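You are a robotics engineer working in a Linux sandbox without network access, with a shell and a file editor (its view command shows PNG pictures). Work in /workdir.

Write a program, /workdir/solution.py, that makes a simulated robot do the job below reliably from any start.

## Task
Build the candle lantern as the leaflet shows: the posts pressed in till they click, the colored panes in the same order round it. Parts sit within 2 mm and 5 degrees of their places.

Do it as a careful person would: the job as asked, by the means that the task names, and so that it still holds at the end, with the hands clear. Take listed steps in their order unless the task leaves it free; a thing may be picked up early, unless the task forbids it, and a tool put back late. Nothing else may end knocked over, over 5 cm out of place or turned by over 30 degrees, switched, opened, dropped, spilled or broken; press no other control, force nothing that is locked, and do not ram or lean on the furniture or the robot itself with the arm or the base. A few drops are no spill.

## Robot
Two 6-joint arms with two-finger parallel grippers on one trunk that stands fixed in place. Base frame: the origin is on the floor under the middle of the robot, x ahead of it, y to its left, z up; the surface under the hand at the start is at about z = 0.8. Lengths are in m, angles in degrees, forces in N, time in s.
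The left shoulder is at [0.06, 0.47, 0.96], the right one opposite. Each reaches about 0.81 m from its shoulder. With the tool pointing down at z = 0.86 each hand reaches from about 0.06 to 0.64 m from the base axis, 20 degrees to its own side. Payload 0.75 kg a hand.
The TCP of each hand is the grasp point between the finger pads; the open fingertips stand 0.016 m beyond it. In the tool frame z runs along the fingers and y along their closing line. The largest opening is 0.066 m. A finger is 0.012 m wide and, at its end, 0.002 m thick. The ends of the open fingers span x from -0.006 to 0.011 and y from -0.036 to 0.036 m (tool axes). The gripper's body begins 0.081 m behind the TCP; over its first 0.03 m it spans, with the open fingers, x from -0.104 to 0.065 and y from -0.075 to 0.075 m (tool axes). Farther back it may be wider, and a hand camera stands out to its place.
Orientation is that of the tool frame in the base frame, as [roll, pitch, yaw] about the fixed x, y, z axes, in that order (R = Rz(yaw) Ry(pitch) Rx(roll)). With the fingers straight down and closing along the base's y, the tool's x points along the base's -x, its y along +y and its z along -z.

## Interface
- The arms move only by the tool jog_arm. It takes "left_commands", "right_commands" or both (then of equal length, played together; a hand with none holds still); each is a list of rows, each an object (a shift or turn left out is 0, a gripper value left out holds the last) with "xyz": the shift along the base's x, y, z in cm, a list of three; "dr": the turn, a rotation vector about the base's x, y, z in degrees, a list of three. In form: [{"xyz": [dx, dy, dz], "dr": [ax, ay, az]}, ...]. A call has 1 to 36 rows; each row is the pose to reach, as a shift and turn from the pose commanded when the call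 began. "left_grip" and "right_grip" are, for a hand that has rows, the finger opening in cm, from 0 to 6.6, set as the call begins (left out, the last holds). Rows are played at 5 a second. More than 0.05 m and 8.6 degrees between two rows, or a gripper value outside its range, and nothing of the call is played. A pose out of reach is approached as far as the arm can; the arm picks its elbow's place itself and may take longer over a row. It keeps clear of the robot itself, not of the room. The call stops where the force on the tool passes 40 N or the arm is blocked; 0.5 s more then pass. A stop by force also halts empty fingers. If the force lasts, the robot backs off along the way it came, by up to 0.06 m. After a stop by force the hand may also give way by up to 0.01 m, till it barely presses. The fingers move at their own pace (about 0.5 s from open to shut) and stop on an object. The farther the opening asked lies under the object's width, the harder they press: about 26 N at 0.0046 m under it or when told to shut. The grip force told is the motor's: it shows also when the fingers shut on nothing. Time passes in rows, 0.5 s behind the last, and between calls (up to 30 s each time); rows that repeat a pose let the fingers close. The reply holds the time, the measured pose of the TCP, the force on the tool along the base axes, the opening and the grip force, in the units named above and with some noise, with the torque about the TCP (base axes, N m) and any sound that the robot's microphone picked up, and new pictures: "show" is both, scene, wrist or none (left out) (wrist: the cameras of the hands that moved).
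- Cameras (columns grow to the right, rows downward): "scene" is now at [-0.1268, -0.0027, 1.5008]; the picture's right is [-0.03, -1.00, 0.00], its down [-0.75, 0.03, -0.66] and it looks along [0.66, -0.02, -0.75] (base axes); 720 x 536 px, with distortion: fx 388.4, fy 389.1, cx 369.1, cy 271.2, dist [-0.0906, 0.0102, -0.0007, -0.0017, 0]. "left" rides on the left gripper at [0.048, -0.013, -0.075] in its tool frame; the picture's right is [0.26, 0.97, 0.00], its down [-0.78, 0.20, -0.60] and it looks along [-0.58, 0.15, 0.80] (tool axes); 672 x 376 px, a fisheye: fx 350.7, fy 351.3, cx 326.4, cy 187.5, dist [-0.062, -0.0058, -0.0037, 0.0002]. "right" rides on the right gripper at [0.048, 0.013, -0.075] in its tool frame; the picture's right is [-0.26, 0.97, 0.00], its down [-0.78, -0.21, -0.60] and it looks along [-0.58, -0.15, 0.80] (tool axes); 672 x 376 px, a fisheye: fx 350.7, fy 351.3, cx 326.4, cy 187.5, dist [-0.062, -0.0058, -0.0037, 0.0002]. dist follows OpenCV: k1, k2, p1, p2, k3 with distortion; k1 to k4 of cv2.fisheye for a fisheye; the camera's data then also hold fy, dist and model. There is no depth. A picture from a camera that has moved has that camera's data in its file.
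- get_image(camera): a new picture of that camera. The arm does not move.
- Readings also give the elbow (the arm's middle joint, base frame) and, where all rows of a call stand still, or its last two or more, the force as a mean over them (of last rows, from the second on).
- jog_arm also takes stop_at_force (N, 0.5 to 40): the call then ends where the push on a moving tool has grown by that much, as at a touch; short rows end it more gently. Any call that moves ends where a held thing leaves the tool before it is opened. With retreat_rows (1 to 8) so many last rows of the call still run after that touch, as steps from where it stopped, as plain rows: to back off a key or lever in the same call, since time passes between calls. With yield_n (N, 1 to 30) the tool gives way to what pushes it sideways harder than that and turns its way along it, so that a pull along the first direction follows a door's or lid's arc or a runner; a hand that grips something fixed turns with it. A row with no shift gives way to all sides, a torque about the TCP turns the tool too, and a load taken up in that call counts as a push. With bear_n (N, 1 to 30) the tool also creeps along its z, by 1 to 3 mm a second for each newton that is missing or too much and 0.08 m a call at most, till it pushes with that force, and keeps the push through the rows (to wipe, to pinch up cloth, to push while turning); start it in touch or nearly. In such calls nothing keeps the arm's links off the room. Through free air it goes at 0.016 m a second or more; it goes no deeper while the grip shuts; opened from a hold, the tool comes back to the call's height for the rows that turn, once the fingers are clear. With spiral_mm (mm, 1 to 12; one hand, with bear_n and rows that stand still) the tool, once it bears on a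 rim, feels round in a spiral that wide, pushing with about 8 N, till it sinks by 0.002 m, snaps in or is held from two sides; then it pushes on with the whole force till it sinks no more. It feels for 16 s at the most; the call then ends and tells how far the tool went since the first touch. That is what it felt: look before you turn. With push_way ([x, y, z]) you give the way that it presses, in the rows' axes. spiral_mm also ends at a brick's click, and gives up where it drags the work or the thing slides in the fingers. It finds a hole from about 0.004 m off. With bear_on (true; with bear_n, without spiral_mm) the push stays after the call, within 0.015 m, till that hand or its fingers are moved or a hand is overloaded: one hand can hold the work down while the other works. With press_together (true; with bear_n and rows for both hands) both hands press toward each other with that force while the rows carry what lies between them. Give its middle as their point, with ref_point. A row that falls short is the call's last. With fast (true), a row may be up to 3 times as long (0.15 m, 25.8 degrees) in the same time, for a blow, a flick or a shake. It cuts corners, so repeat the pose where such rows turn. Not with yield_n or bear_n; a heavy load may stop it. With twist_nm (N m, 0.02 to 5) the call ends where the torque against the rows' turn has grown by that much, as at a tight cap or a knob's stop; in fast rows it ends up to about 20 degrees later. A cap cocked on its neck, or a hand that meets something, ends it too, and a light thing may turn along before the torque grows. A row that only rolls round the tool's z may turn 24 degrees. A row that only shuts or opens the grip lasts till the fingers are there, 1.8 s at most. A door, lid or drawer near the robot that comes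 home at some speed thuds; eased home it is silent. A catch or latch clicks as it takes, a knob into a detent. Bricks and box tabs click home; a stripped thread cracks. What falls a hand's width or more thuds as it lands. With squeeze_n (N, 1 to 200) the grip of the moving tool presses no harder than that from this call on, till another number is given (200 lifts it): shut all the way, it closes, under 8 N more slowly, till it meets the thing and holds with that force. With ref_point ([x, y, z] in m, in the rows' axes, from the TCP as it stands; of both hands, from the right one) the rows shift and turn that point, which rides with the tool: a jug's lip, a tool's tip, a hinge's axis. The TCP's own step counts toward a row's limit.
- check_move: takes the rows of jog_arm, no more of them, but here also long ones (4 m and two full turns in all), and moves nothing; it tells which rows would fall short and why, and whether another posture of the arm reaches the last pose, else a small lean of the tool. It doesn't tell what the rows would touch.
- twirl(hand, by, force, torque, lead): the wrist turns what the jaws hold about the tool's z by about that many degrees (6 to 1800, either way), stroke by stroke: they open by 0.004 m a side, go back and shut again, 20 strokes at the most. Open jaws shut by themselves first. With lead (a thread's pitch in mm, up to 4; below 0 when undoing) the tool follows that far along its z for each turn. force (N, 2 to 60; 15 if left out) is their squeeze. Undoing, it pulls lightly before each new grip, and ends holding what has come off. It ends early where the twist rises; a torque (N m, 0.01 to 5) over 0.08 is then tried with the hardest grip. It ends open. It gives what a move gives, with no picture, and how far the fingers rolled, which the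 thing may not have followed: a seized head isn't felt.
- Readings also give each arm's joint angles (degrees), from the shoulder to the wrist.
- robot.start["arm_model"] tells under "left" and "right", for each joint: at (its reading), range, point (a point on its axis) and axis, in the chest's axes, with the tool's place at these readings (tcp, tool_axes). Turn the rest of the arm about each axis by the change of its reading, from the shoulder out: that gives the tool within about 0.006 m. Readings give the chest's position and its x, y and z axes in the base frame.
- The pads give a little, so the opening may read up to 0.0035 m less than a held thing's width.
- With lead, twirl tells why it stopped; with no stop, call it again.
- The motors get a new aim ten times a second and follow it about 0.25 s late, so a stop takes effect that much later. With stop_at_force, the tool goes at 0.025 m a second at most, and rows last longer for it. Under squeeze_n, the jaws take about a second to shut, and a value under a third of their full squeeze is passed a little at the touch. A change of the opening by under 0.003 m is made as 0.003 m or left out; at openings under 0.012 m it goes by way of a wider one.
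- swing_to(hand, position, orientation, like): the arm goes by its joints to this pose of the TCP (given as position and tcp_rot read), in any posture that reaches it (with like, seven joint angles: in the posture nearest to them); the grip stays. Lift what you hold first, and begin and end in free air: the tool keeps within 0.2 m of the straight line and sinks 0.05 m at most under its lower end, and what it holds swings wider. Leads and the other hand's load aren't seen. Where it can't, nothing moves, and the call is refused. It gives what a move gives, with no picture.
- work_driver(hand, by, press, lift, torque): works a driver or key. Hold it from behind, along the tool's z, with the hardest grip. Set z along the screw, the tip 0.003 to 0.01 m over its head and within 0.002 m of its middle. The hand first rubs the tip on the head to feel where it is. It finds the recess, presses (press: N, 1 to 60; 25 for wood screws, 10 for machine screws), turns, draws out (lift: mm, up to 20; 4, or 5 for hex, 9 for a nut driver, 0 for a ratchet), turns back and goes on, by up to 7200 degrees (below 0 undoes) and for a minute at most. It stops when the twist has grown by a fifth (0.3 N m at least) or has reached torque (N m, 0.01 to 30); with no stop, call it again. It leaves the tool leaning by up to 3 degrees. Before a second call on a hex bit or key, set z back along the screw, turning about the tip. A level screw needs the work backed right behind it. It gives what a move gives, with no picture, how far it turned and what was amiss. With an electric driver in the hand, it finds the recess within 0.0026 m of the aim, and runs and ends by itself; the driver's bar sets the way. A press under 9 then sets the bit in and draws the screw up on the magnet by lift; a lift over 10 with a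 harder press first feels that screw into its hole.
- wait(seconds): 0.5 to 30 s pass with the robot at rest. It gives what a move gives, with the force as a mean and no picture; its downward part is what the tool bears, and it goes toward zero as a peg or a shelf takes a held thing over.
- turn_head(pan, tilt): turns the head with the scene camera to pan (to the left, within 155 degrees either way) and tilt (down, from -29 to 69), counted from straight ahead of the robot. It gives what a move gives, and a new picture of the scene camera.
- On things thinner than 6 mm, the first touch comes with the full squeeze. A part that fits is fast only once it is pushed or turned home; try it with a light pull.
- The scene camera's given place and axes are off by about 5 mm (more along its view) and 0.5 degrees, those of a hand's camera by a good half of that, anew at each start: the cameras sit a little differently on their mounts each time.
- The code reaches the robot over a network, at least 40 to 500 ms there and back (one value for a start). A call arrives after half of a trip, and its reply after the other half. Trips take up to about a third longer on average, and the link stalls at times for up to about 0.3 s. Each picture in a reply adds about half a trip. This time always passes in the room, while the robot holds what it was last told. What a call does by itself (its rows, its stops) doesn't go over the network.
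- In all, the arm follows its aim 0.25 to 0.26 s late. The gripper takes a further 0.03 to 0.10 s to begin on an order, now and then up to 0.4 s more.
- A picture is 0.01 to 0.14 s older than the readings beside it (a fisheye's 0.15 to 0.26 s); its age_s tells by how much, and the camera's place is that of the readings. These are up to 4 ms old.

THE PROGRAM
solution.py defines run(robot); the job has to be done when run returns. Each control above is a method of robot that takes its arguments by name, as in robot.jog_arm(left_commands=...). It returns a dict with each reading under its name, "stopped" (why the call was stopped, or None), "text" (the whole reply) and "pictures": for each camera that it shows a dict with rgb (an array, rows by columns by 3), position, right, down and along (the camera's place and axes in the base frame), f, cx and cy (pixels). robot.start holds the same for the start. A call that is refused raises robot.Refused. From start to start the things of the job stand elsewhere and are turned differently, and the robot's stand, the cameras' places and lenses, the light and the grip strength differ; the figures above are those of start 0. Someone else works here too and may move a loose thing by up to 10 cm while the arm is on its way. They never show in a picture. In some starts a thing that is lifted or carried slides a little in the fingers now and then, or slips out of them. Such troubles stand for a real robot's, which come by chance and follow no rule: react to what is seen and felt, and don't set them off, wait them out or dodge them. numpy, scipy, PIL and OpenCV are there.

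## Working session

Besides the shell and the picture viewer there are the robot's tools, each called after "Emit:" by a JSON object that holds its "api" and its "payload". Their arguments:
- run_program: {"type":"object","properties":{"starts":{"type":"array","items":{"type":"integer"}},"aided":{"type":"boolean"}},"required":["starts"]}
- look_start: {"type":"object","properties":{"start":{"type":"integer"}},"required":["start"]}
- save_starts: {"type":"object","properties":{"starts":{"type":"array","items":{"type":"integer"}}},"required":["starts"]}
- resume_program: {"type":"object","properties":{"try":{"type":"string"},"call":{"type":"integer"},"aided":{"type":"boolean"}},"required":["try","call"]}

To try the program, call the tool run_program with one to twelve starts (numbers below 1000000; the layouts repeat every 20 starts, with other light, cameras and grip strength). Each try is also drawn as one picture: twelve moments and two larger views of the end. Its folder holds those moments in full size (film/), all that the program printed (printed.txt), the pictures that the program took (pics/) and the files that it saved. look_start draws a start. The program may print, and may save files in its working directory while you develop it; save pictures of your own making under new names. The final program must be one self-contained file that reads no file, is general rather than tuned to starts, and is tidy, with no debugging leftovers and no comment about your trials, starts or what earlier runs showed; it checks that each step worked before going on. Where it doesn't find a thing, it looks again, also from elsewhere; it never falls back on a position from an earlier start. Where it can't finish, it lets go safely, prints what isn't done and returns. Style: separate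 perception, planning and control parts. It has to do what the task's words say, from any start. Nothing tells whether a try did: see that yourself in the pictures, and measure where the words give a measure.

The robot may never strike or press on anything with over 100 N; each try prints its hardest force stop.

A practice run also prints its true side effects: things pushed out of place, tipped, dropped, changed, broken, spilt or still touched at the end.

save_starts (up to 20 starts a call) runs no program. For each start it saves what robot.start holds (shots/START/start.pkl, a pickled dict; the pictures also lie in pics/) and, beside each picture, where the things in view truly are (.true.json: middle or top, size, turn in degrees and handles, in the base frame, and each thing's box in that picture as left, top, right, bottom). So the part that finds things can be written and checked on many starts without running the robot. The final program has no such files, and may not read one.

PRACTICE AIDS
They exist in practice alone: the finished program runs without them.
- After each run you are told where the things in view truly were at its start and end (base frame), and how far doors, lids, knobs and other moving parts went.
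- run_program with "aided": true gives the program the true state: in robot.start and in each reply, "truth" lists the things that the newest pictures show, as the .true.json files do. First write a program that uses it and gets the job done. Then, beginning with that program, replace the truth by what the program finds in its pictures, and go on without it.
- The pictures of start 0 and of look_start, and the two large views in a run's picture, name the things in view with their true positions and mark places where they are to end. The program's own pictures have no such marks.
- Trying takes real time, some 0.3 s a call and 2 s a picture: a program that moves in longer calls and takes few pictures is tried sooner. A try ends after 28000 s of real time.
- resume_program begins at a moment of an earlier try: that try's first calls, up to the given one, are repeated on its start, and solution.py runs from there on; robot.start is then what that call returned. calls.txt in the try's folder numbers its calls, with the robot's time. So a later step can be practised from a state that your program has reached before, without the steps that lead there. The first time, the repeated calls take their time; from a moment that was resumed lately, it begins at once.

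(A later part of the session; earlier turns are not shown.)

```bash
cd /workdir && cat src/g_plan.py
```

```text
# ======================================================================================
# Planning: the leaflet's steps, grips, routes, and where the lantern has to stand for them
# ======================================================================================

DOWN = turn(Y * np.pi)


def grip(along, height, tilt, roll=0):
    """The tool in a part's frame, from millimetres and degrees; it leans toward its camera, that is toward -x."""
    return shift(along * MM, 0, height * MM) @ turn(X * roll * DEG) @ turn(-Y * tilt * DEG) @ DOWN @ shift(x=-3 * MM)


@dataclass
class Kind:
    """How a kind of part is handled."""
    shape: Shape
    grips: list
    symmetry: int       # turns about its z axis that leave it alike
    width: float        # between the pads
    opening: float      # of the fingers on their way to it
    easy_tilt: float    # of the tool, up to which the part and its place stay well in view
    lift: float = 0.0   # that frees it from its rack
    depth: float = 0.0  # from the rim of its place down to its seat
    foot: float = 0.0   # height of the face that goes in first
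    half: float = 0.0   # half the length of that face
    play: float = 0.0   # to each side, in its place
    glide: float = 0.0  # how far it may slide down by itself where the fingers cannot follow
    sights: tuple = ((-0.29, 0, 0.96),)  # ways in the tool's frame in which the camera sees past it
    covers: bool = False                 # over its place it hides the lantern

    @property
    def loose(self):
        """The opening that lets it go."""
        return self.width + 12 * MM

    def fingers(self):
        """Points on the gripper as it holds the part and as it lets go."""
        return np.vstack([gripper_cloud(self.width), gripper_cloud(self.loose)])

    def turns(self):
        return np.array([turn(Z * 2 * np.pi * k / self.symmetry) for k in range(self.symmetry)])

    def holds(self):
        """Tool poses in the part's frame, by turn and grip."""
        return self.turns()[:, None] @ np.array(self.grips)

    def awkwardness(self):
        return np.array([(lean_of(pose @ DOWN) / self.easy_tilt) ** 2 for pose in self.grips])


KINDS = {
    "plinth": Kind(PLINTH, [shift(y=side * 41 * MM) @ grip(-tilt / 5, 8 - tilt / 30, tilt)
                            for side in (-1, 1) for tilt in (0, 15, 30)], 4, 42 * MM, 58 * MM, 30 * DEG),
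    "candle": Kind(CANDLE, [grip(0, 42, 0), grip(0, 40, 15), grip(0, 40, 30), grip(0, 38, 45), grip(0, 32, 60)],
                   12, 37.5 * MM, 62 * MM, 30 * DEG, lift=15 * MM, depth=11 * MM, play=0.85 * MM),
    "post": Kind(POST, [grip(0, 62, 0), grip(0, 45, 12), grip(0, 38, 24), grip(-8, 30, 60)],
                 4, 16 * MM, 42 * MM, 9 * DEG, lift=25 * MM, depth=10 * MM, foot=-10 * MM, half=4.5 * MM, play=0.35 * MM),
    "pane": Kind(PANE, [grip(-20, 86, 0), grip(-15, 86, 15), grip(-15, 87, 25), grip(-20, 88, 35), grip(-28, 86, 43)],
                 2, 3 * MM, 24 * MM, 28 * DEG, lift=25 * MM, depth=100 * MM, half=43 * MM, play=0.7 * MM, glide=20 * MM),
    "top": Kind(TOP, [grip(-10 if tilt == 0 else 0, 54 if roll == 0 else 52, tilt, roll) for tilt in (0, 15, 30, 45)
                      for roll in (0, -20, 20, -35, 35)],
                2, 14 * MM, 44 * MM, 30 * DEG, lift=15 * MM, depth=11 * MM, half=30 * MM, play=1.5 * MM,
                sights=((-0.48, 0.62, 0.62), (-0.2, -0.68, 0.7)), covers=True),
}


def kind_of(name):
    return KINDS[name.split()[-1]]


@dataclass(eq=False)
class Step:
    """A part, the hand that fits it and its seat in the lantern's frame."""
    name: str
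    hand: str
    seat: np.ndarray
    any_side: bool = False  # the lantern still looks alike from all four sides

    @property
    def kind(self):
        return kind_of(self.name)


STEPS = [
    Step("candle", "left", shift(z=-11 * MM), any_side=True),
    Step("first post", "left", shift(48 * MM, 48 * MM), any_side=True),
    Step("second post", "left", shift(48 * MM, -48 * MM)),
    Step("third post", "left", shift(-48 * MM, 48 * MM)),
    Step("fourth post", "left", shift(-48 * MM, -48 * MM)),
    Step("pink pane", "right", level(-48 * MM, 0, 0, 90 * DEG), any_side=True),
    Step("blue pane", "right", level(0, 48 * MM, 0, 0)),
    Step("green pane", "right", level(0, -48 * MM, 0, 0)),
    Step("yellow pane", "right", level(48 * MM, 0, 0, 90 * DEG)),
    Step("top", "right", shift(z=100 * MM)),
]


def gripper_cloud(opening):
    """Points on the fingers and, with a margin, on the gripper's body, in the tool's frame."""
    blade = FINGER_HULLS[0]
    ends = blade.points[np.unique(np.sort(blade.simplices[:, [[0, 1], [1, 2], [2, 0]]].reshape(-1, 2)), axis=0)]
    finger = np.vstack([*np.linspace(ends[:, 0], ends[:, 1], 7), FINGER_HULLS[1].points[::2]]) + Y * opening / 2
    body = np.mgrid[-108:70:16, -79:80:15.8, -109:-76:16].reshape(3, -1).T
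    body = body[(body[:, 2] == -77) | (np.abs(body[:, 0] + 20) == 88) | (np.abs(body[:, 1]) > 78)]
    wrist = np.mgrid[-60:61:30, -60:61:30, -220:-120:30].reshape(3, -1).T
    return np.vstack([finger, finger * (1, -1, 1), body * MM, wrist * MM])


class Obstacles:
    """Shapes at their poses, the table and, if the bench's frame is given, the clutter on it."""

    def __init__(self, items, bench=None):
        self.items = [(shape, inverse(pose)) for shape, pose in items]
        self.bench = bench

    def solid_gap(self, points):
        return min([points[:, 2].min() - TABLE] + [shape.distance(apply(view, points)) for shape, view in self.items])

    def clutter_gap(self, points):
        return np.inf if self.bench is None else CLUTTER.distance(apply(inverse(self.bench), points))

    def clearance(self, points):
        return min(self.solid_gap(points), self.clutter_gap(points))

    def crowding(self, tool, cloud, least_gap=1 * MM):
        """A cost that grows as the gripper comes near something; infinite where it leaves less than the least gap."""
        points = apply(tool, cloud)
        gap = self.solid_gap(points)
        if gap < least_gap:
            return np.inf
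        return max(0.0, 1 - gap / (10 * MM)) ** 2 + max(0.0, 1 - self.clutter_gap(points) / (10 * MM))


def squares_gap(stands, pose, half):
    """The gap between the plinth, at each of the stands, and a rectangle on the table."""
    local = inverse(level(*pose[:3, 3], yaw_of(pose))) @ stands
    centres, axes = local[:, :2, 3], local[:, :2, :2]
    along_rectangle = np.abs(centres) - half - 62 * MM * np.abs(axes).sum(2)
    along_plinth = np.abs(np.einsum("ni,nij->nj", centres, axes)) - 62 * MM - np.einsum("i,nij->nj", half, np.abs(axes))
    return np.maximum(along_rectangle.max(1), along_plinth.max(1))


class Planner:
    """Chooses grips, routes and stands from what is believed. It moves nothing."""

    HEADROOM, ROUTE_GAP, STAND_GAP, SAFE_HEIGHT = 16 * MM, 20 * MM, 8 * MM, 0.945
    SPARE, SLIDE_COST, BEARABLE_COST = 0.45, 2.0, 6.0
    FREE_SIGHTS = ((-0.5, 0, 0.87),)

    def __init__(self, belief):
        self.belief, self.linkages = belief, belief.linkages
        self.quarter = np.eye(4)

    @property
    def lantern(self):
        return self.belief.pose("plinth") @ self.quarter

    @property
    def bench(self):
        """The frame midway between the mats, if they have been found."""
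        return between(*map(self.belief.pose, MATS), 0.5) if MATS[0] in self.belief.bodies else None

    def seated(self):
        return self.belief.children("plinth")

    def obstacles(self, *without):
        parts = [(body.shape, self.belief.pose(name)) for name, body in self.belief.bodies.items()
                 if name not in without and body.parent not in HANDS]
        return Obstacles(parts, self.bench)

    # Grips

    def hold_costs(self, hand, kind, pose, heights, obstacles, cloud, least_gap=1 * MM):
        """By turn and grip: the cost of holding a part from the lower to the upper height over this pose."""
        lower, upper = (raised(pose, height) @ kind.holds() for height in heights)
        costs = np.maximum(self.linkages[hand].strain(lower), self.linkages[hand].strain(upper))
        for index in zip(*np.nonzero(np.isfinite(costs))):
            costs[index] += obstacles.crowding(lower[index], cloud, least_gap)
        return costs

    def pick_costs(self, step):
        kind = step.kind
        return kind.awkwardness() + self.hold_costs(step.hand, kind, self.belief.pose(step.name), (0, kind.lift),
                                                    self.obstacles(step.name), gripper_cloud(kind.opening))

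    def choose_hold(self, step):
        """The tool's pose in the part's frame that serves best to take it and to fit it, or None."""
        kind, picks = step.kind, self.pick_costs(step)
        costs = picks + self.hold_costs(step.hand, kind, self.lantern @ step.seat, (kind.glide, kind.depth + self.HEADROOM),
                                        self.obstacles(step.name), kind.fingers()).min(0)
        best = np.unravel_index(costs.argmin(), costs.shape)
        return kind.holds()[best] if np.isfinite(costs[best]) else None

    def choose_seat(self, step):
        """Among the turns of the seat that are alike: the best for the part as it is held, or None."""
        kind = replace(step.kind, grips=[self.belief.relative(step.hand, step.name)])
        costs = self.hold_costs(step.hand, kind, self.lantern @ step.seat, (kind.glide, kind.depth + self.HEADROOM / 2),
                                self.obstacles(), kind.fingers(), -5 * MM)[:, 0]
        return self.quarter @ step.seat @ kind.turns()[costs.argmin()] if np.isfinite(costs.min()) else None

    def release_height(self, kind, tool):
        """How far over this pose the fingers have to stay."""
        obstacles, cloud, highest = self.obstacles(), kind.fingers(), 1.4 * kind.glide
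        return next((height for height in np.arange(0, highest, 2 * MM)
                     if obstacles.solid_gap(apply(raised(tool, height), cloud)) > 2 * MM), highest)

    def dip_offsets(self, step, seat, pattern):
        """A search pattern, given outward from the shoulder and across in units of the play, in the seat's frame."""
        outward = unit(apply(inverse(self.belief.pose("plinth") @ seat), self.linkages[step.hand].shoulder)[:2] * -1)
        offsets = step.kind.play * pattern @ np.array([outward, outward[::-1] * (-1, 1)])
        return offsets[np.linalg.norm(offsets, axis=1) < 2 * MM]

    def as_gripped(self, hand, name, hold):
        """A part's pose in the tool's frame once the pads have squared and centred it."""
        step = step_of(self.belief.relative(name, hand) @ hold)
        return nudge(step * (1, 0, 1, 0, 1, 0)) @ inverse(hold)

    def neighbours(self, name):
        """The loose parts nearest to a part; they help to tell it from its like."""
        place = self.belief.pose(name)[:3, 3]
        gaps = {other: np.linalg.norm(self.belief.pose(other)[:3, 3] - place)
                for other in self.belief.children(None) if other not in (name, *MATS)}
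        return [other for other in sorted(gaps, key=gaps.get)[:2] if gaps[other] < 0.12]

    # Routes

    def within_reach(self, hand, tool, pivot):
        """The pose, leaned toward the shoulder about the pivot as far as the arm's reach requires."""
        axis = unit(np.cross(pivot - self.linkages[hand].shoulder, Z))
        leaned = np.array([shift(*pivot) @ turn(axis * angle) @ shift(*-pivot) @ tool
                           for angle in np.arange(0, 80, 2) * DEG])
        return leaned[np.argmax(self.linkages[hand].solve(leaned)[:, 2] > Linkage.LOW[2] + 2 * DEG)]

    def load(self, hand, opening):
        """Points on the gripper and on what it holds, in the tool's frame."""
        held = [apply(self.belief.relative(name, hand), body.shape.cloud())
                for name, body in self.belief.bodies.items() if body.parent == hand]
        return np.vstack([gripper_cloud(opening), *held])

    def route(self, hand, goal, opening):
        """Tool poses that lead up, across and down to the goal, no higher than it takes to keep clear."""
        linkage, cloud, obstacles = self.linkages[hand], self.load(hand, opening), self.obstacles()

        def climb(tool, height):
            points = apply(tool, cloud)
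            lowest = points[points[:, 2].argmin()]
            rises = np.linspace(0, max(0, height - lowest[2]), 2 + int(max(0, height - lowest[2]) / (25 * MM)))
            return [self.within_reach(hand, raised(tool, rise), lowest + Z * rise) for rise in rises]

        routes = []
        for height in np.arange(0.8, 1.03, 0.03):
            up, down = climb(self.belief.pose(hand), height), climb(goal, height)
            first, last = linkage.solve(up[-1]), linkage.solve(down[-1])
            count = 2 + int(np.max(np.abs(last - first) / (np.array([3, 3, 5, 6, 6, 6.5]) * DEG)))
            across = [linkage.tool(joints) for joints in np.linspace(first, last, count)]
            gap = min(obstacles.clearance(apply(tool, cloud)) for tool in across)
            routes.append((gap, up[1:] + across + down[::-1]))
            if gap > self.ROUTE_GAP:
                break
        return max(routes, key=lambda route: route[0])[1]

    def viewpoints(self, hand, target, like=None):
        """Tool poses, the best first, from which the hand's camera sees the target past the fingers and their load.

        They keep over the tallest part, wherever that may stand. Those turned like a given pose are preferred.
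        """
        linkage, eye = self.linkages[hand], self.belief.mounts[hand][:3, 3]
        heading, obstacles = yaw_of(posed(np.outer(target - linkage.shoulder, X), target)), self.obstacles()
        sights = np.array(next((kind_of(name).sights for name in self.belief.children(hand)), self.FREE_SIGHTS))
        cloud, views = self.load(hand, 66 * MM), []
        for sight, yaw, tilt, distance in itertools.product(sights, range(-80, 81, 20), range(0, 41, 10),
                                                            (0.23, 0.27, 0.31, 0.35)):
            rotation = turn(Z * (heading + yaw * DEG)) @ turn(-Y * tilt * DEG) @ DOWN
            tool = posed(rotation, target - apply(rotation, eye * (1, 0, 1) + distance * sight))
            cost = linkage.strain(tool) + 10 * distance
            cost += (yaw / 60) ** 2 + (tilt / 30) ** 2 if like is None else gap_between(tool, like)[1] / (40 * DEG)
            points = apply(tool, cloud)
            if np.isfinite(cost) and points[:, 2].min() > self.SAFE_HEIGHT and obstacles.clearance(points) > self.ROUTE_GAP:
                views.append((cost, tool))
        return [tool for _, tool in sorted(views, key=lambda view: view[0])]

    # Stands

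    def stand_costs(self, steps, stands, spare):
        """By step and stand of the lantern: the cost of the best way to do the step."""
        costs = []
        for step in steps:
            kind, linkage = step.kind, self.linkages[step.hand]
            earlier = Obstacles([(PLINTH, self.lantern)] + [(other.kind.shape, self.lantern @ other.seat)
                                                            for other in STEPS[:STEPS.index(step)]])
            if self.belief.children(step.hand) == [step.name]:
                kind, picks = replace(kind, grips=[self.belief.relative(step.hand, step.name)]), 0
            else:
                picks = self.pick_costs(step).min(0) if step.name in self.belief.bodies else kind.awkwardness()
            cloud, holds = kind.fingers(), raised(step.seat, kind.glide) @ kind.holds()
            fixed = picks + np.array([[earlier.crowding(self.lantern @ hold, cloud) for hold in row] for row in holds])
            tools = stands[:, None] @ holds[np.isfinite(fixed)]
            strain = np.maximum(linkage.strain(tools, spare),
                                linkage.strain(raised(tools, kind.depth + self.HEADROOM - kind.glide), spare))
            costs.append(np.min(strain + fixed[np.isfinite(fixed)], axis=1, initial=np.inf))
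        return np.array(costs)

    @staticmethod
    def merits(costs):
        """For each stand: the worth of the steps that it serves in a row, less their costs."""
        served = np.cumprod(np.isfinite(costs), axis=0).astype(bool)
        worth = np.r_[100, np.full(len(costs) - 1, 8)][:, None]
        return np.where(served, np.maximum(worth - costs, 0), 0).sum(0)

    def stand_gaps(self, stands):
        """How far the lantern would be from the loose things and from the ends of the known table."""
        local = inverse(self.bench) @ stands
        depth, extent = local[:, 0, 3], 62 * MM * np.abs(local[:, 0, :2]).sum(1)
        gaps = [depth - extent + 115 * MM, 125 * MM - depth - extent]
        for name in set(self.belief.children(None)) - {"plinth"}:
            pose = self.belief.pose(name)
            flat = level(*pose[:3, 3], yaw_of(pose))
            points = apply(inverse(flat) @ pose, self.belief.bodies[name].shape.cloud())[:, :2]
            gaps.append(squares_gap(stands, flat @ shift(*(points.min(0) + points.max(0)) / 2), np.ptp(points, 0) / 2))
        return np.min(gaps, axis=0)

    def free_stands(self, yaws):
        """Stands between the mats, a centimetre apart."""
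        places = apply(self.bench, np.mgrid[-0.06:0.061:0.01, -0.1:0.101:0.01, 0:1].reshape(3, -1).T)
        stands = np.array([level(x, y, PLINTH_TOP, yaw) for yaw in yaws for x, y, _ in places])
        return stands[self.stand_gaps(stands) > self.STAND_GAP]

    def choose_quarter(self, steps):
        """While the lantern is alike from all sides, names its sides as suits the coming steps best."""
        if steps[0].any_side:
            quarters = KINDS["plinth"].turns()
            self.quarter = quarters[self.merits(self.stand_costs(steps, self.belief.pose("plinth") @ quarters, 0.1)).argmax()]

    def better_stand(self, steps):
        """Where the lantern should be slid for the coming steps, or None if it may stay."""
        self.choose_quarter(steps)
        now = self.lantern
        costs = self.stand_costs(steps, now[None], 0.1)
        if costs[0, 0] < self.BEARABLE_COST and not steps[0].any_side:
            return None
        stands = self.free_stands(yaw_of(now) + np.arange(0, 360, 7.5) * DEG)
        turns = wrap(np.arctan2(stands[:, 1, 0], stands[:, 0, 0]) - yaw_of(now), (90 if steps[0].any_side else 360) * DEG)
        effort = self.SLIDE_COST + np.abs(turns) / (90 * DEG) + np.linalg.norm(stands[:, :2, 3] - now[:2, 3], axis=1) / 0.1
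        for spare in (self.SPARE, self.SPARE / 2):
            gains = self.merits(self.stand_costs(steps, stands, spare)) - effort - self.merits(costs)
            if gains.max(initial=0) > 0:
                return level(*stands[gains.argmax(), :3, 3], yaw_of(now) + turns[gains.argmax()])
        return None

    def slide_path(self, goal, turning):
        """Stands on the way to the goal; where a turning corner needs room, the way gives it."""
        now = self.lantern
        count = 2 + int(max(abs(turning) / (6 * DEG), np.linalg.norm(goal[:2, 3] - now[:2, 3]) / 0.012))
        steps = np.array([shift(x, y) for x, y in np.mgrid[-0.04:0.041:0.004, -0.06:0.061:0.004].reshape(2, -1).T])
        path = [now]
        for share in np.linspace(0, 1, count)[1:]:
            stands = steps @ level(*(now + share * (goal - now))[:3, 3], yaw_of(now) + share * turning)
            lack = np.maximum(0, self.STAND_GAP - self.stand_gaps(stands))
            path.append(stands[np.argmin(np.linalg.norm(steps[:, :2, 3], axis=1) + 5 * lack)])

    def choose_stroke(self, goal, favourite):
        """Hand, handle, hold and stands of the stroke that slides the lantern farthest toward the goal."""
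        seated, strokes, free = self.seated(), [], [hand for hand in HANDS if not self.belief.children(hand)]
        turning = wrap(yaw_of(goal) - yaw_of(self.lantern))
        for way in [turning] + [turning - np.sign(turning) * 2 * np.pi] * int(abs(turning) > 150 * DEG):
            path = self.slide_path(goal, way)
            for hand, name in itertools.product(free, seated or ["plinth"]):
                kind = kind_of(name)
                holds = kind.holds().reshape(-1, 4, 4)
                tools = (path @ inverse(self.lantern) @ self.belief.pose(name))[:, None] @ holds
                strain = self.linkages[hand].strain(tools, 0.15)
                reached = np.cumprod(np.isfinite(strain), axis=0).astype(bool)
                for index in np.nonzero(reached[1])[0]:
                    count = reached[:, index].sum()
                    cost = (strain[:count, index].max() + np.tile(kind.awkwardness(), kind.symmetry)[index]
                            + 2 * (hand != favourite) + {"pane": 4, "candle": 8}.get(name.split()[-1], 0))
                    strokes.append((cost + 12 * (1 - count / len(path)) + 4 * (count < len(path)), hand, name,
                                    holds[index], path[:count], tools[:count, index]))
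        loose = self.obstacles("plinth", *seated)
        for _, hand, name, hold, stands, tools in sorted(strokes, key=lambda stroke: stroke[0]):
            cloud = gripper_cloud(kind_of(name).opening)
            if (np.isfinite(self.obstacles(name).crowding(tools[0], cloud))
                    and all(np.isfinite(loose.crowding(tool, cloud)) for tool in tools)):
                return hand, name, hold, stands
        return None
```

```bash
cd /workdir && cat src/m_arm.py
```

```text
# ======================================================================================
# Control: soft, sticky joints are brought to the poses that the belief asks for
# ======================================================================================

def read_pose(reply, hand):
    rotation = Rotation.from_euler("xyz", reply[f"{hand}_tcp_rot"], degrees=True).as_matrix()
    return posed(rotation, reply[f"{hand}_position"])


class Mishap(Exception):
    """Something went wrong that another try may put right."""


class Rig:
    """The link to the robot: every reply updates the readings that the belief builds on."""

    def __init__(self, robot):
        self.robot, self.reply, self.sounds = robot, robot.start, []
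        self.belief = Belief({hand: inverse(read_pose(robot.start, hand)) @ Picture(robot.start["pictures"][hand]).pose
                              for hand in HANDS})
        self.take(robot.start)
        self.arms = {hand: Arm(self, hand) for hand in HANDS}

    def take(self, reply):
        if reply.get("heard"):
            self.sounds.append(str(reply["heard"]))
        for hand in HANDS:
            if f"{hand}_position" in reply:
                self.reply = reply
                self.belief.joints[hand] = self.belief.linkages[hand].solve(read_pose(reply, hand))
                self.belief.openings[hand] = reply[f"{hand}_width"]
        return reply

    def call(self, control, **arguments):
        return self.take(getattr(self.robot, control)(**arguments))

    def picture(self, camera):
        return Picture(self.call("get_image", camera=camera)["pictures"][camera])

    def head_picture(self, pan, tilt):
        return Picture(self.call("turn_head", pan=pan, tilt=tilt)["pictures"]["scene"])

    def heard(self, sound):
        return any(sound in text for text in self.sounds)


class Arm:
    """One arm. A joint stops short of its command by its friction band and sags under gravity."""

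    BAND = np.array([0.24, 0.70, 0.47, 0.18, 0.15, 0.35]) * DEG
    SAG = np.array([0.11, 0.11, 0.11, 0.9, 0.7, 0.9]) * DEG
    GIVE = np.array([0.22, 0.22, 0.26, 1.2, 1.0, 1.2]) * DEG
    MASSES = ((1.3, 1, (0.03, 0, 0.15)), (1.0, 2, (0, 0, 0.17)), (1.1, 5, (0, 0, 0.09)))
    ROW_SHIFT, ROW_TURN, ROWS = 0.036, 7 * DEG, 36

    def __init__(self, rig, hand):
        self.rig, self.hand, self.belief = rig, hand, rig.belief
        self.linkage = rig.belief.linkages[hand]
        self.aim = read_pose(rig.reply, hand)

    @property
    def joints(self):
        return self.belief.joints[self.hand]

    @property
    def command(self):
        return self.linkage.solve(self.aim)

    @property
    def tool(self):
        return self.belief.pose(self.hand)

    @property
    def opening(self):
        return self.belief.openings[self.hand]

    @property
    def force(self):
        return np.array(self.rig.reply[f"{self.hand}_contact_force"])

    def joints_for(self, pose):
        """The readings at which the tool is truly at this pose."""
        play = nudge(self.belief.mean[self.belief.blocks[self.hand, "play"]])
        return self.linkage.solve(pose @ inverse(play)) - self.belief.offsets(self.hand)

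    def resting(self, joints):
        """The command that holds these joint angles in the middle of the friction bands."""
        frames, torque = self.linkage.frames(joints), np.zeros(6)
        for mass, link, centre in self.MASSES:
            torque[:link + 1] -= 9.8 * mass * self.linkage.jacobian(joints, apply(frames[link], centre))[2, :link + 1]
        return joints - self.SAG * torque

    def play(self, commands, grip=None, may_stop=False, **options):
        """Plays joint commands as rows and keeps track of the commanded pose."""
        poses = []
        for command in commands:
            pose, last = self.linkage.tool(command), poses[-1] if poses else self.aim
            distance, angle = gap_between(last, pose)
            count = int(max(distance / 0.048, angle / (8.3 * DEG))) + 1
            poses += [between(last, pose, (k + 1) / count) for k in range(count)]
        if grip is not None:
            options[f"{self.hand}_grip"] = float(np.clip(grip * 100, 0, 6.6))
        for first in range(0, len(poses), self.ROWS):
            part = poses[first:first + self.ROWS]
            rows = [{"xyz": (100 * (pose - self.aim)[:3, 3]).tolist(),
                     "dr": (step_of(pose @ inverse(self.aim))[3:] / DEG).tolist()} for pose in part]
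            reply = self.rig.call("jog_arm", **{f"{self.hand}_commands": rows}, **options)
            self.aim = part[-1]
            if reply["stopped"]:
                self.aim = read_pose(reply, self.hand)
                note('STOPPED', reply["text"])
                if may_stop:
                    break
                raise Mishap(f"the {self.hand} arm was stopped: {reply['stopped']}")
        return reply

    def follow(self, route, dwell=2, **options):
        """Leads the joints along a route of readings, each command ahead by the friction band."""
        route = np.array([self.joints, *route])
        lead, commands = np.zeros(6), []
        for before, joints in zip(route, route[1:]):
            lead = np.clip(lead + 8 * (joints - before), -self.BAND, self.BAND)
            commands.append(self.resting(joints) + lead)
        return self.play(commands + commands[-1:] * dwell + [self.resting(route[-1])], **options)

    def move(self, *poses, stride=ROW_SHIFT, **options):
        """Moves the tool along straight lines through the poses."""
        stops, route = [self.tool, *poses], []
        for start, end in zip(stops, poses):
            distance, angle = gap_between(start, end)
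            count = int(max(distance / stride, angle / self.ROW_TURN)) + 1
            route += [self.joints_for(between(start, end, (k + 1) / count)) for k in range(count)]
        return self.follow(route, **options)

    def relax(self):
        return self.follow([self.joints], dwell=0)

    def press(self, point, force):
        """Commands a straight downward push at a point on the tool."""
        torque = -force * self.linkage.jacobian(self.joints, point)[2]
        end = self.resting(self.joints) + self.GIVE * torque + self.BAND * np.tanh(torque)
        return self.play([*np.linspace(self.command, end, 5)[1:], end, end], may_stop=True)

    def grip(self, opening, **options):
        return self.play([self.command] * 4, grip=opening, **options)

    def anchor(self):
        """Gives the arm a command that is known exactly, by way of a swing to where it stands."""
        pose = self.linkage.tool(self.resting(self.joints))
        self.rig.call("swing_to", hand=self.hand, position=pose[:3, 3].tolist(),
                      orientation=Rotation.from_matrix(pose[:3, :3]).as_euler("xyz", degrees=True).tolist())
        self.aim = pose

    def look(self, *names):
        return self.belief.observe(self.hand, self.rig.picture(self.hand), names)


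class Descent:
    """Brings a point on the tool down on a spot to within a fraction of a millimetre.

    Shoulder, elbow and wrist pitch always arrive sliding the same way, so their lag repeats and is learnt.
    The other joints stick while those move; they are stepped, or for the pan crept, till they are right.
    """

    LIFTING = np.array([0, 1, 1, 0, 1, 0], bool)
    RUN_UP = np.array([0, 0.6, 1, 0, 1, 0]) * DEG
    LEAST_STEP = {3: 0.7 * DEG, 5: 0.25 * DEG}
    BREAKAWAY, PAN_LAG, PAN_GAIN = 0.48 * DEG, 0.25 * DEG, 7
    WEIGHTS = np.array([1, 1, 1, 0.05, 0.05, 0.05])

    def __init__(self, arm):
        self.arm, self.trim, self.landings = arm, np.zeros(6), 0
        self.goal = self.way = self.senses = None

    def rates(self, point, twist, free):
        """Changes of the free joints that best give a shift of the point and a turn."""
        rates = np.zeros(6)
        slopes = self.arm.linkage.jacobian(self.arm.joints, point)[:, free]
        rates[free] = np.linalg.lstsq(slopes * self.WEIGHTS[:, None], twist * self.WEIGHTS, rcond=None)[0]
        return rates

    def aim(self, tool, point):
        """Finds the readings that put the point where this tool pose has it; joints nearly right stay."""
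        joints = self.arm.joints
        self.way = self.LIFTING * self.rates(point, -np.eye(6)[2], np.ones(6, bool))
        if self.senses is None:
            self.senses = self.LIFTING * np.where(self.way * 10 * MM < -0.15 * DEG, -1, 1)
        miss = self.arm.joints_for(tool) - joints
        twist = self.arm.linkage.jacobian(joints, point) @ miss
        free = np.ones(6, bool)
        for joint, least in self.LEAST_STEP.items():
            free[joint] = abs(miss[joint]) > least
            miss = self.rates(point, twist, free)
        self.goal = joints + miss

    def stuck_miss(self, point, half):
        """How far the joints that stick keep the point, and the ends of an edge through it, from the goal."""
        twist = self.arm.linkage.jacobian(self.arm.joints, point) @ (~self.LIFTING * (self.goal - self.arm.joints))
        return np.linalg.norm(twist[:2]) + half * abs(twist[5])

    def commands(self, heights, sense=1, run_up=0.0, steady=False):
        """Commands for these heights over the spot, on the way down (sense 1) or up (sense -1)."""
        pan, roll = (self.goal - self.arm.joints)[[0, 5]]
        lead = sense * self.senses * self.arm.BAND
        lead[0] = np.clip((self.PAN_GAIN - 1) * pan, -self.PAN_LAG, self.PAN_LAG)
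        lead[5] = np.sign(roll) * max(0, self.BREAKAWAY - abs(roll))
        if steady:
            lead[0] = np.clip(lead[0] + pan, -self.PAN_LAG, self.PAN_LAG) - pan
        extra = self.senses * np.maximum(0, self.RUN_UP - self.senses * self.way * 10 * MM)
        return [self.arm.resting(self.goal - height * self.way - share * extra) + lead + self.trim
                for height, share in zip(heights, np.broadcast_to(run_up, len(heights)))]

    def hover(self, height):
        """Backs off and comes down to this height over the spot."""
        shares = np.array([2 / 3, 1 / 3, 0, 0])
        self.arm.play(self.commands([height + 10 * MM] * 2, -1, 1.0) + self.commands(height + 10 * MM * shares, 1, shares))

    def learn(self, height):
        """Takes the lag of the lifting joints from a hover at this height."""
        self.landings += 1
        self.trim += self.LIFTING * (self.goal - height * self.way - self.arm.joints) / (self.landings + 0.4)

    def sink(self, height, depth):
        return self.arm.play(self.commands([*np.linspace(height, -depth, 6)[1:], -depth], steady=True))
```

```bash
cd /workdir && cat src/p_job.py
```

```text
# ======================================================================================
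# The job: each step is done, checked, and tried again where it went wrong
# ======================================================================================

class Builder:
    PARKS = {"left": posed(DOWN, (0.3, 0.6, 1.08)), "right": posed(DOWN, (0.3, -0.6, 1.08))}
    GAZES = ((0, 50), (14, 42), (-14, 58))
    SURVEYED = {"mat": spread(3, 0.5, 0.2, 1), "plinth": spread(3, 0.5, 0.2, 2), "top": spread(3, 3, 3, 2),
                "pane": spread(4, 1, 1.5, 1.5), "post": spread(6, 1, 1.5, 3), "candle": spread(5, 4, 10, 0.1)}
    FALLEN, HEAD_ERROR = spread(8, 3, 5, 8), spread(9, 0, 0, 0)
    IN_HAND = np.array([1 * MM, 0.5 * MM, 1 * MM, 1.5 * DEG, 2 * DEG, 1.5 * DEG])
    DIPS = np.array([(0, 0), (0, 0), (-1, 0), (0, 0), (0, 1), (0, -1), (1, 0), (-1, 1), (-1, -1),
                     (-2, 0), (-2, 2), (-2, -2), (-3, 0), (0, 2), (0, -2), (2, 0)])
    TRIES = 5

    def __init__(self, robot):
        self.rig = Rig(robot)
        self.belief, self.arms = self.rig.belief, self.rig.arms
        self.planner = Planner(self.belief)
        self.steps, self.first_survey, self.oriented, self.origins = list(STEPS), None, set(), {}

    # Getting about

    def travel(self, hand, goal, opening=None):
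        """Goes to a tool pose over whatever is in the way, once the other arm has made room."""
        for other in set(HANDS) - {hand}:
            self.park(other)
        arm = self.arms[hand]
        opening = None if self.belief.children(hand) else opening
        arm.move(*self.planner.route(hand, goal, max(arm.opening, opening or 0)), grip=opening)

    def park(self, hand):
        arm = self.arms[hand]
        if gap_between(arm.tool, self.PARKS[hand])[0] > 0.06:
            arm.move(*self.planner.route(hand, self.PARKS[hand], arm.opening))

    def let_go(self, hand, kind):
        """Opens the fingers and draws them back along their length."""
        arm = self.arms[hand]
        arm.grip(kind.loose)
        for back, opening in ((35 * MM, None), (40 * MM, 60 * MM)):
            arm.move(self.planner.within_reach(hand, arm.tool @ shift(z=-back), arm.tool[:3, 3]), stride=14 * MM, grip=opening)

    # Finding things

    def locate(self, survey):
        """The poses, by name, of what a survey finds of the mats, the lantern and the loose parts."""
        if not survey.mats:
            return {}
        fixed = [(name, self.belief.bodies[name].shape, self.belief.bodies[name].pose) for name in self.planner.seated()]
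        found = {**dict(zip(MATS, survey.mats)), "plinth": survey.find("plinth", PLINTH, fixed)}
        loose = [step.name for step in self.steps if step.name not in self.belief.children(step.hand)]
        for name in reversed(loose):
            found[name] = survey.find(name, kind_of(name).shape)
        posts = [name for name in loose if name.endswith("post") and found[name] is not None]
        found.update(zip(posts, sorted((found[name] for name in posts), key=lambda pose: (lean_of(pose) < 1, pose[1, 3]))))
        return {name: pose for name, pose in found.items() if pose is not None}

    def survey(self):
        """Starts afresh with all that stands on the table, as the head's camera sees it."""
        for hand in HANDS:
            self.park(hand)
        wanted = {"plinth", self.steps[0].name} - set(self.belief.children(self.steps[0].hand))
        for pan, tilt in self.GAZES:
            survey = Survey(self.rig.head_picture(pan, tilt), self.first_survey)
            found = self.locate(survey)
            note('survey', {name: fmt(pose) for name, pose in found.items()})
            if wanted <= set(found):
                break
        else:
            raise Mishap(f"the {' and the '.join(wanted - set(found))} cannot be found")
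        self.first_survey = self.first_survey or survey
        if "plinth" in self.belief.bodies:
            before = yaw_of(self.belief.pose("plinth"))
            found["plinth"] = level(*found["plinth"][:3, 3], before + wrap(yaw_of(found["plinth"]) - before, 90 * DEG))
        for name in self.belief.children(None):
            del self.belief.bodies[name]
        for name, pose in found.items():
            deviations = self.SURVEYED[name.split()[-1]] if lean_of(pose) < 1 else self.FALLEN
            self.belief.place(name, MAT if name in MATS else kind_of(name).shape, pose, deviations)
        self.belief.doubt_together(found, self.HEAD_ERROR)
        self.oriented.clear()

    def inspect(self, hand, name, views=1, company=(), like=None):
        """Looks at a part with a hand's camera, from other sides too if it does not show."""
        target = apply(self.belief.pose(name), self.belief.compound(name).cloud().mean(0))
        tried = []
        for tool in self.planner.viewpoints(hand, target, like):
            if len(tried) < 4 and all(gap_between(tool, other)[1] > 35 * DEG for other in tried):
                tried.append(tool)
                self.travel(hand, tool, 66 * MM)
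                seen = self.arms[hand].look(*self.belief.children(hand), name, *company)[name]
                views -= bool(seen)
                if views == 0:
                    return
        raise Mishap(f"the {name} is not where it was")

    def orient(self, hand):
        """Ties a hand's sense of place to the lantern and the mats."""
        if hand not in self.oriented:
            self.inspect(hand, "plinth", 2, MATS)
            self.oriented.add(hand)

    # Taking hold

    def reach_for(self, hand, name, hold, company):
        """Puts the open fingers round a part, guided by the hand's camera, which follows the first of the company."""
        arm, kind = self.arms[hand], kind_of(name)

        def tool(back, aside=0.0):
            pose = self.belief.pose(name) @ hold
            return self.planner.within_reach(hand, pose @ shift(aside, 0, -back), pose[:3, 3])

        self.travel(hand, tool(85 * MM, 15 * MM), max(kind.opening, 50 * MM))
        if not arm.look(*company)[company[0]]:
            raise Mishap(f"the {name} is not where it was")
        arm.move(tool(45 * MM), grip=kind.opening)
        if arm.look(*company)[company[0]].missing:
            raise Mishap(f"the {name} has been moved")
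        arm.move(tool(0), stride=12 * MM)
        note('reach', name, fmt(inverse(hold) @ self.belief.relative(hand, name)))

    def take(self, step):
        arm, kind, name = self.arms[step.hand], step.kind, step.name
        hold = self.planner.choose_hold(step)
        if hold is None:
            raise Mishap(f"the {name} is out of reach")
        note('hold', name, fmt(hold @ DOWN), 'tilt %.0f' % (lean_of(hold @ DOWN) / DEG))
        self.reach_for(step.hand, name, hold, [name] + self.planner.neighbours(name))
        arm.grip(0)
        status(arm, 'gripped')
        self.origins[name] = self.belief.pose(name)
        self.belief.place(name, kind.shape, arm.tool @ self.planner.as_gripped(step.hand, name, hold), self.IN_HAND, step.hand)
        arm.move(raised(arm.tool, kind.lift), stride=6 * MM)
        self.check_held(step)
        note('held', fmt(hold @ self.belief.relative(name, step.hand)))

    def feels_held(self, step):
        return step.kind.width / 3 < self.arms[step.hand].opening < step.kind.width + 6 * MM

    def check_held(self, step, *others):
        arm = self.arms[step.hand]
        seen = arm.look(step.name, *others) if self.feels_held(step) else {}
        if seen and not seen[step.name]:
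            self.belief.doubt(step.name, 2.5 * Belief.GRIP_SLACK)
            seen = arm.look(step.name, *others)
        if not seen.get(step.name):
            raise Mishap(f"the {step.name} is not in the hand")
        return seen

    # Fitting

    def tool_for(self, step, seat, height, offset=(0, 0)):
        """The tool's pose with the held part this far over its seat."""
        return self.belief.pose("plinth") @ seat @ shift(*offset, height) @ self.belief.relative(step.hand, step.name)

    def foot(self, step):
        return apply(self.belief.pose(step.name), Z * step.kind.foot)

    def foot_ends(self, step, seat):
        """Where the ends of the part's foot are, from their places on the rim."""
        ends = np.array([(-step.kind.half, 0, step.kind.foot), (step.kind.half, 0, step.kind.foot)])
        return apply(inverse(seat) @ self.belief.relative(step.name, "plinth"), ends) - ends - Z * step.kind.depth

    def check_both(self, step):
        """Looks at the held part and, unless that hides it, at the lantern."""
        if step.kind.covers:
            self.check_held(step)
        elif self.check_held(step, "plinth")["plinth"].missing:
            raise Mishap("the lantern has been moved")

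    def carry(self, step, seat):
        """Brings the held part past a view of the lantern to just over its seat."""
        kind, hand = step.kind, step.hand
        self.inspect(hand, "plinth", like=self.tool_for(step, seat, 0))
        rim = apply(self.belief.pose("plinth") @ seat, Z * (kind.foot + kind.depth))
        above = self.tool_for(step, seat, kind.depth + 22 * MM)
        self.travel(hand, self.planner.within_reach(hand, above, rim))
        self.check_both(step)

    def line_up(self, step, seat, descent, offset):
        """Hovers over the rim till the joints that stick are right. Returns the height, or None if they are not."""
        kind = step.kind
        for _ in range(6):
            height = (9 * MM, 4 * MM, 3 * MM)[min(descent.landings, 2)]
            descent.aim(self.tool_for(step, seat, kind.depth, offset), self.foot(step))
            descent.hover(height)
            self.check_both(step)
            descent.learn(height)
            descent.aim(self.tool_for(step, seat, kind.depth, offset), self.foot(step))
            miss = descent.stuck_miss(self.foot(step), kind.half)
            note('  hover', (self.foot_ends(step, seat) / MM).round(2).tolist(), 'side %.2f' % (miss / MM), 'dq', ((descent.goal - height * descent.way - descent.arm.joints) / DEG).round(2))
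            if descent.landings > 1 and miss < 0.7 * kind.play:
                break
        return height if miss < 2 * kind.play else None

    def enter(self, step, seat):
        """Dips the part on its place, and round about it, till it goes in."""
        arm, kind, descent = self.arms[step.hand], step.kind, Descent(self.arms[step.hand])
        offsets = self.planner.dip_offsets(step, seat, self.DIPS)
        for offset in offsets:
            height = self.line_up(step, seat, descent, offset)
            if height is None:
                continue
            free = arm.force[2]
            descent.sink(height, 7 * MM)
            note('  SINK', offset / MM, (self.foot_ends(step, seat) / MM).round(2).tolist(), 'F', arm.force, 'free', free, 'q', arm.joints / DEG)
            if arm.force[2] - free < 6 and self.foot_ends(step, seat)[:, 2].max() < -3.5 * MM:
                self.check_both(step)
                note('  seen', (self.foot_ends(step, seat) / MM).round(2).tolist())
                if self.foot_ends(step, seat)[:, 2].max() < -3 * MM:
                    return
            self.belief.doubt("plinth", spread(0.7, 0, 0, 0.5))
            if kind.covers:
                self.carry(step, seat)
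        raise Mishap(f"the {step.name} does not go in")

    def click(self, arm, point):
        """Presses ever harder at a point till there is a click, or till the fingers slide."""
        start = arm.tool[2, 3]
        for force in range(8, 37, 4):
            if self.rig.heard("snap") or start - arm.tool[2, 3] > 9 * MM:
                break
            arm.press(point, force)
            status(arm, '  press %d z %.1f' % (force, (arm.tool[2, 3] - start) / MM))
        arm.relax()
        return self.rig.heard("snap")

    def fit(self, step):
        arm, kind, name = self.arms[step.hand], step.kind, step.name
        seat = self.planner.choose_seat(step)
        if seat is None:
            raise Mishap(f"the {step.name}'s place is out of reach")
        self.carry(step, seat)
        self.rig.sounds.clear()
        self.enter(step, seat)
        height = self.planner.release_height(kind, self.tool_for(step, seat, 0))
        arm.move(self.tool_for(step, seat, height), stride=max(2 * MM, kind.depth / 12))
        status(arm, 'lowered'); note((self.foot_ends(step, seat) / MM).round(2).tolist(), 'release', height)
        fast = name.endswith("post") and self.click(arm, self.foot(step))
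        if name.endswith("post") and not fast:
            note('NO CLICK')
        self.belief.place(name, kind.shape, self.belief.pose("plinth") @ seat, spread(1, 2, 1, 2), "plinth")
        self.belief.doubt("plinth", spread(1.5, 0, 0, 1))
        self.let_go(step.hand, kind)
        seen = arm.look(name, "plinth") if kind.covers else arm.look("plinth", name)
        note('RESULT', name, seen[name], fmt(inverse(seat) @ self.belief.relative(name, "plinth")), true_offset(self, name, seat))
        self.belief.place(name, kind.shape, self.belief.pose("plinth") @ seat, spread(0.3, 0.1, 0.1, 0.3) * (not fast), "plinth")

    # Sliding the lantern

    def stroke(self, hand, name, hold, stands):
        """Takes the lantern by one of its parts and slides it through the stands."""
        arm = self.arms[hand]
        note('stroke', hand, name, fmt(hold @ DOWN), fmt(stands[0]), fmt(stands[-1]))
        self.orient(hand)
        self.reach_for(hand, name, hold, ["plinth"] + [name] * (name not in self.belief.pieces("plinth")))
        arm.grip(0)
        status(arm, 'gripped')
        held = inverse(self.planner.lantern) @ arm.tool

        def stand():
            pose = arm.tool @ inverse(held)
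            return level(*pose[:2, 3], stands[-1][2, 3], yaw_of(pose))

        arm.move(*(stands[1:] @ held))
        status(arm, 'slid'); note(fmt(stand()))
        arm.move(stands[-1] @ inverse(stand()) @ stands[-1] @ held)
        arm.relax()
        status(arm, 'slid more'); note(fmt(stand()))
        self.belief.place("plinth", PLINTH, stand() @ inverse(self.planner.quarter), spread(4, 0.5, 0.2, 4))
        self.let_go(hand, kind_of(name))
        self.inspect(hand, "plinth", 1, MATS)
        note('slid to', fmt(self.planner.lantern), 'goal', fmt(stands[-1]))

    def slide(self, goal, favourite):
        for _ in range(4):
            distance, angle = gap_between(self.planner.lantern, goal)
            stroke = self.planner.choose_stroke(goal, favourite) if distance > 12 * MM or angle > 7 * DEG else None
            if stroke is None:
                return
            self.stroke(*stroke)

    # The whole

    def do(self, step):
        held = step.name in self.belief.children(step.hand)
        if step.name not in self.belief.bodies:
            self.survey()
        self.orient(step.hand)
        if not held and (step.name == "candle" or lean_of(self.belief.pose(step.name)) > 1):
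            self.inspect(step.hand, step.name, 2, self.planner.neighbours(step.name))
            note('inspected', fmt(self.belief.pose(step.name)))
        for _ in range(3):
            goal = self.planner.better_stand([later for later in self.steps if later.hand == step.hand])
            if goal is None:
                break
            self.slide(goal, step.hand)
        if not held:
            self.take(step)
        self.fit(step)

    def recover(self, step):
        """Frees the hands from whatever they touch, keeps a part that is still held, and looks round."""
        for hand, arm in self.arms.items():
            if hand == step.hand and step.name in self.belief.children(hand):
                if self.feels_held(step):
                    continue
                del self.belief.bodies[step.name]
            if gap_between(arm.tool, self.PARKS[hand])[0] > 0.06:
                arm.grip(min(66 * MM, arm.opening + 12 * MM), may_stop=True)
        self.survey()
        for arm in self.arms.values():
            arm.anchor()

    def build(self):
        for arm in self.arms.values():
            arm.anchor()
        failures = 0
        while self.steps and failures < self.TRIES:
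            step = self.steps[0]
            note('=====', step.name)
            try:
                if failures:
                    self.recover(step)
                self.do(step)
                self.steps.pop(0)
                failures = 0
            except Mishap as mishap:
                print(f"While fitting the {step.name}: {mishap}.")
                failures += 1
        for hand in HANDS:
            self.park(hand)
```

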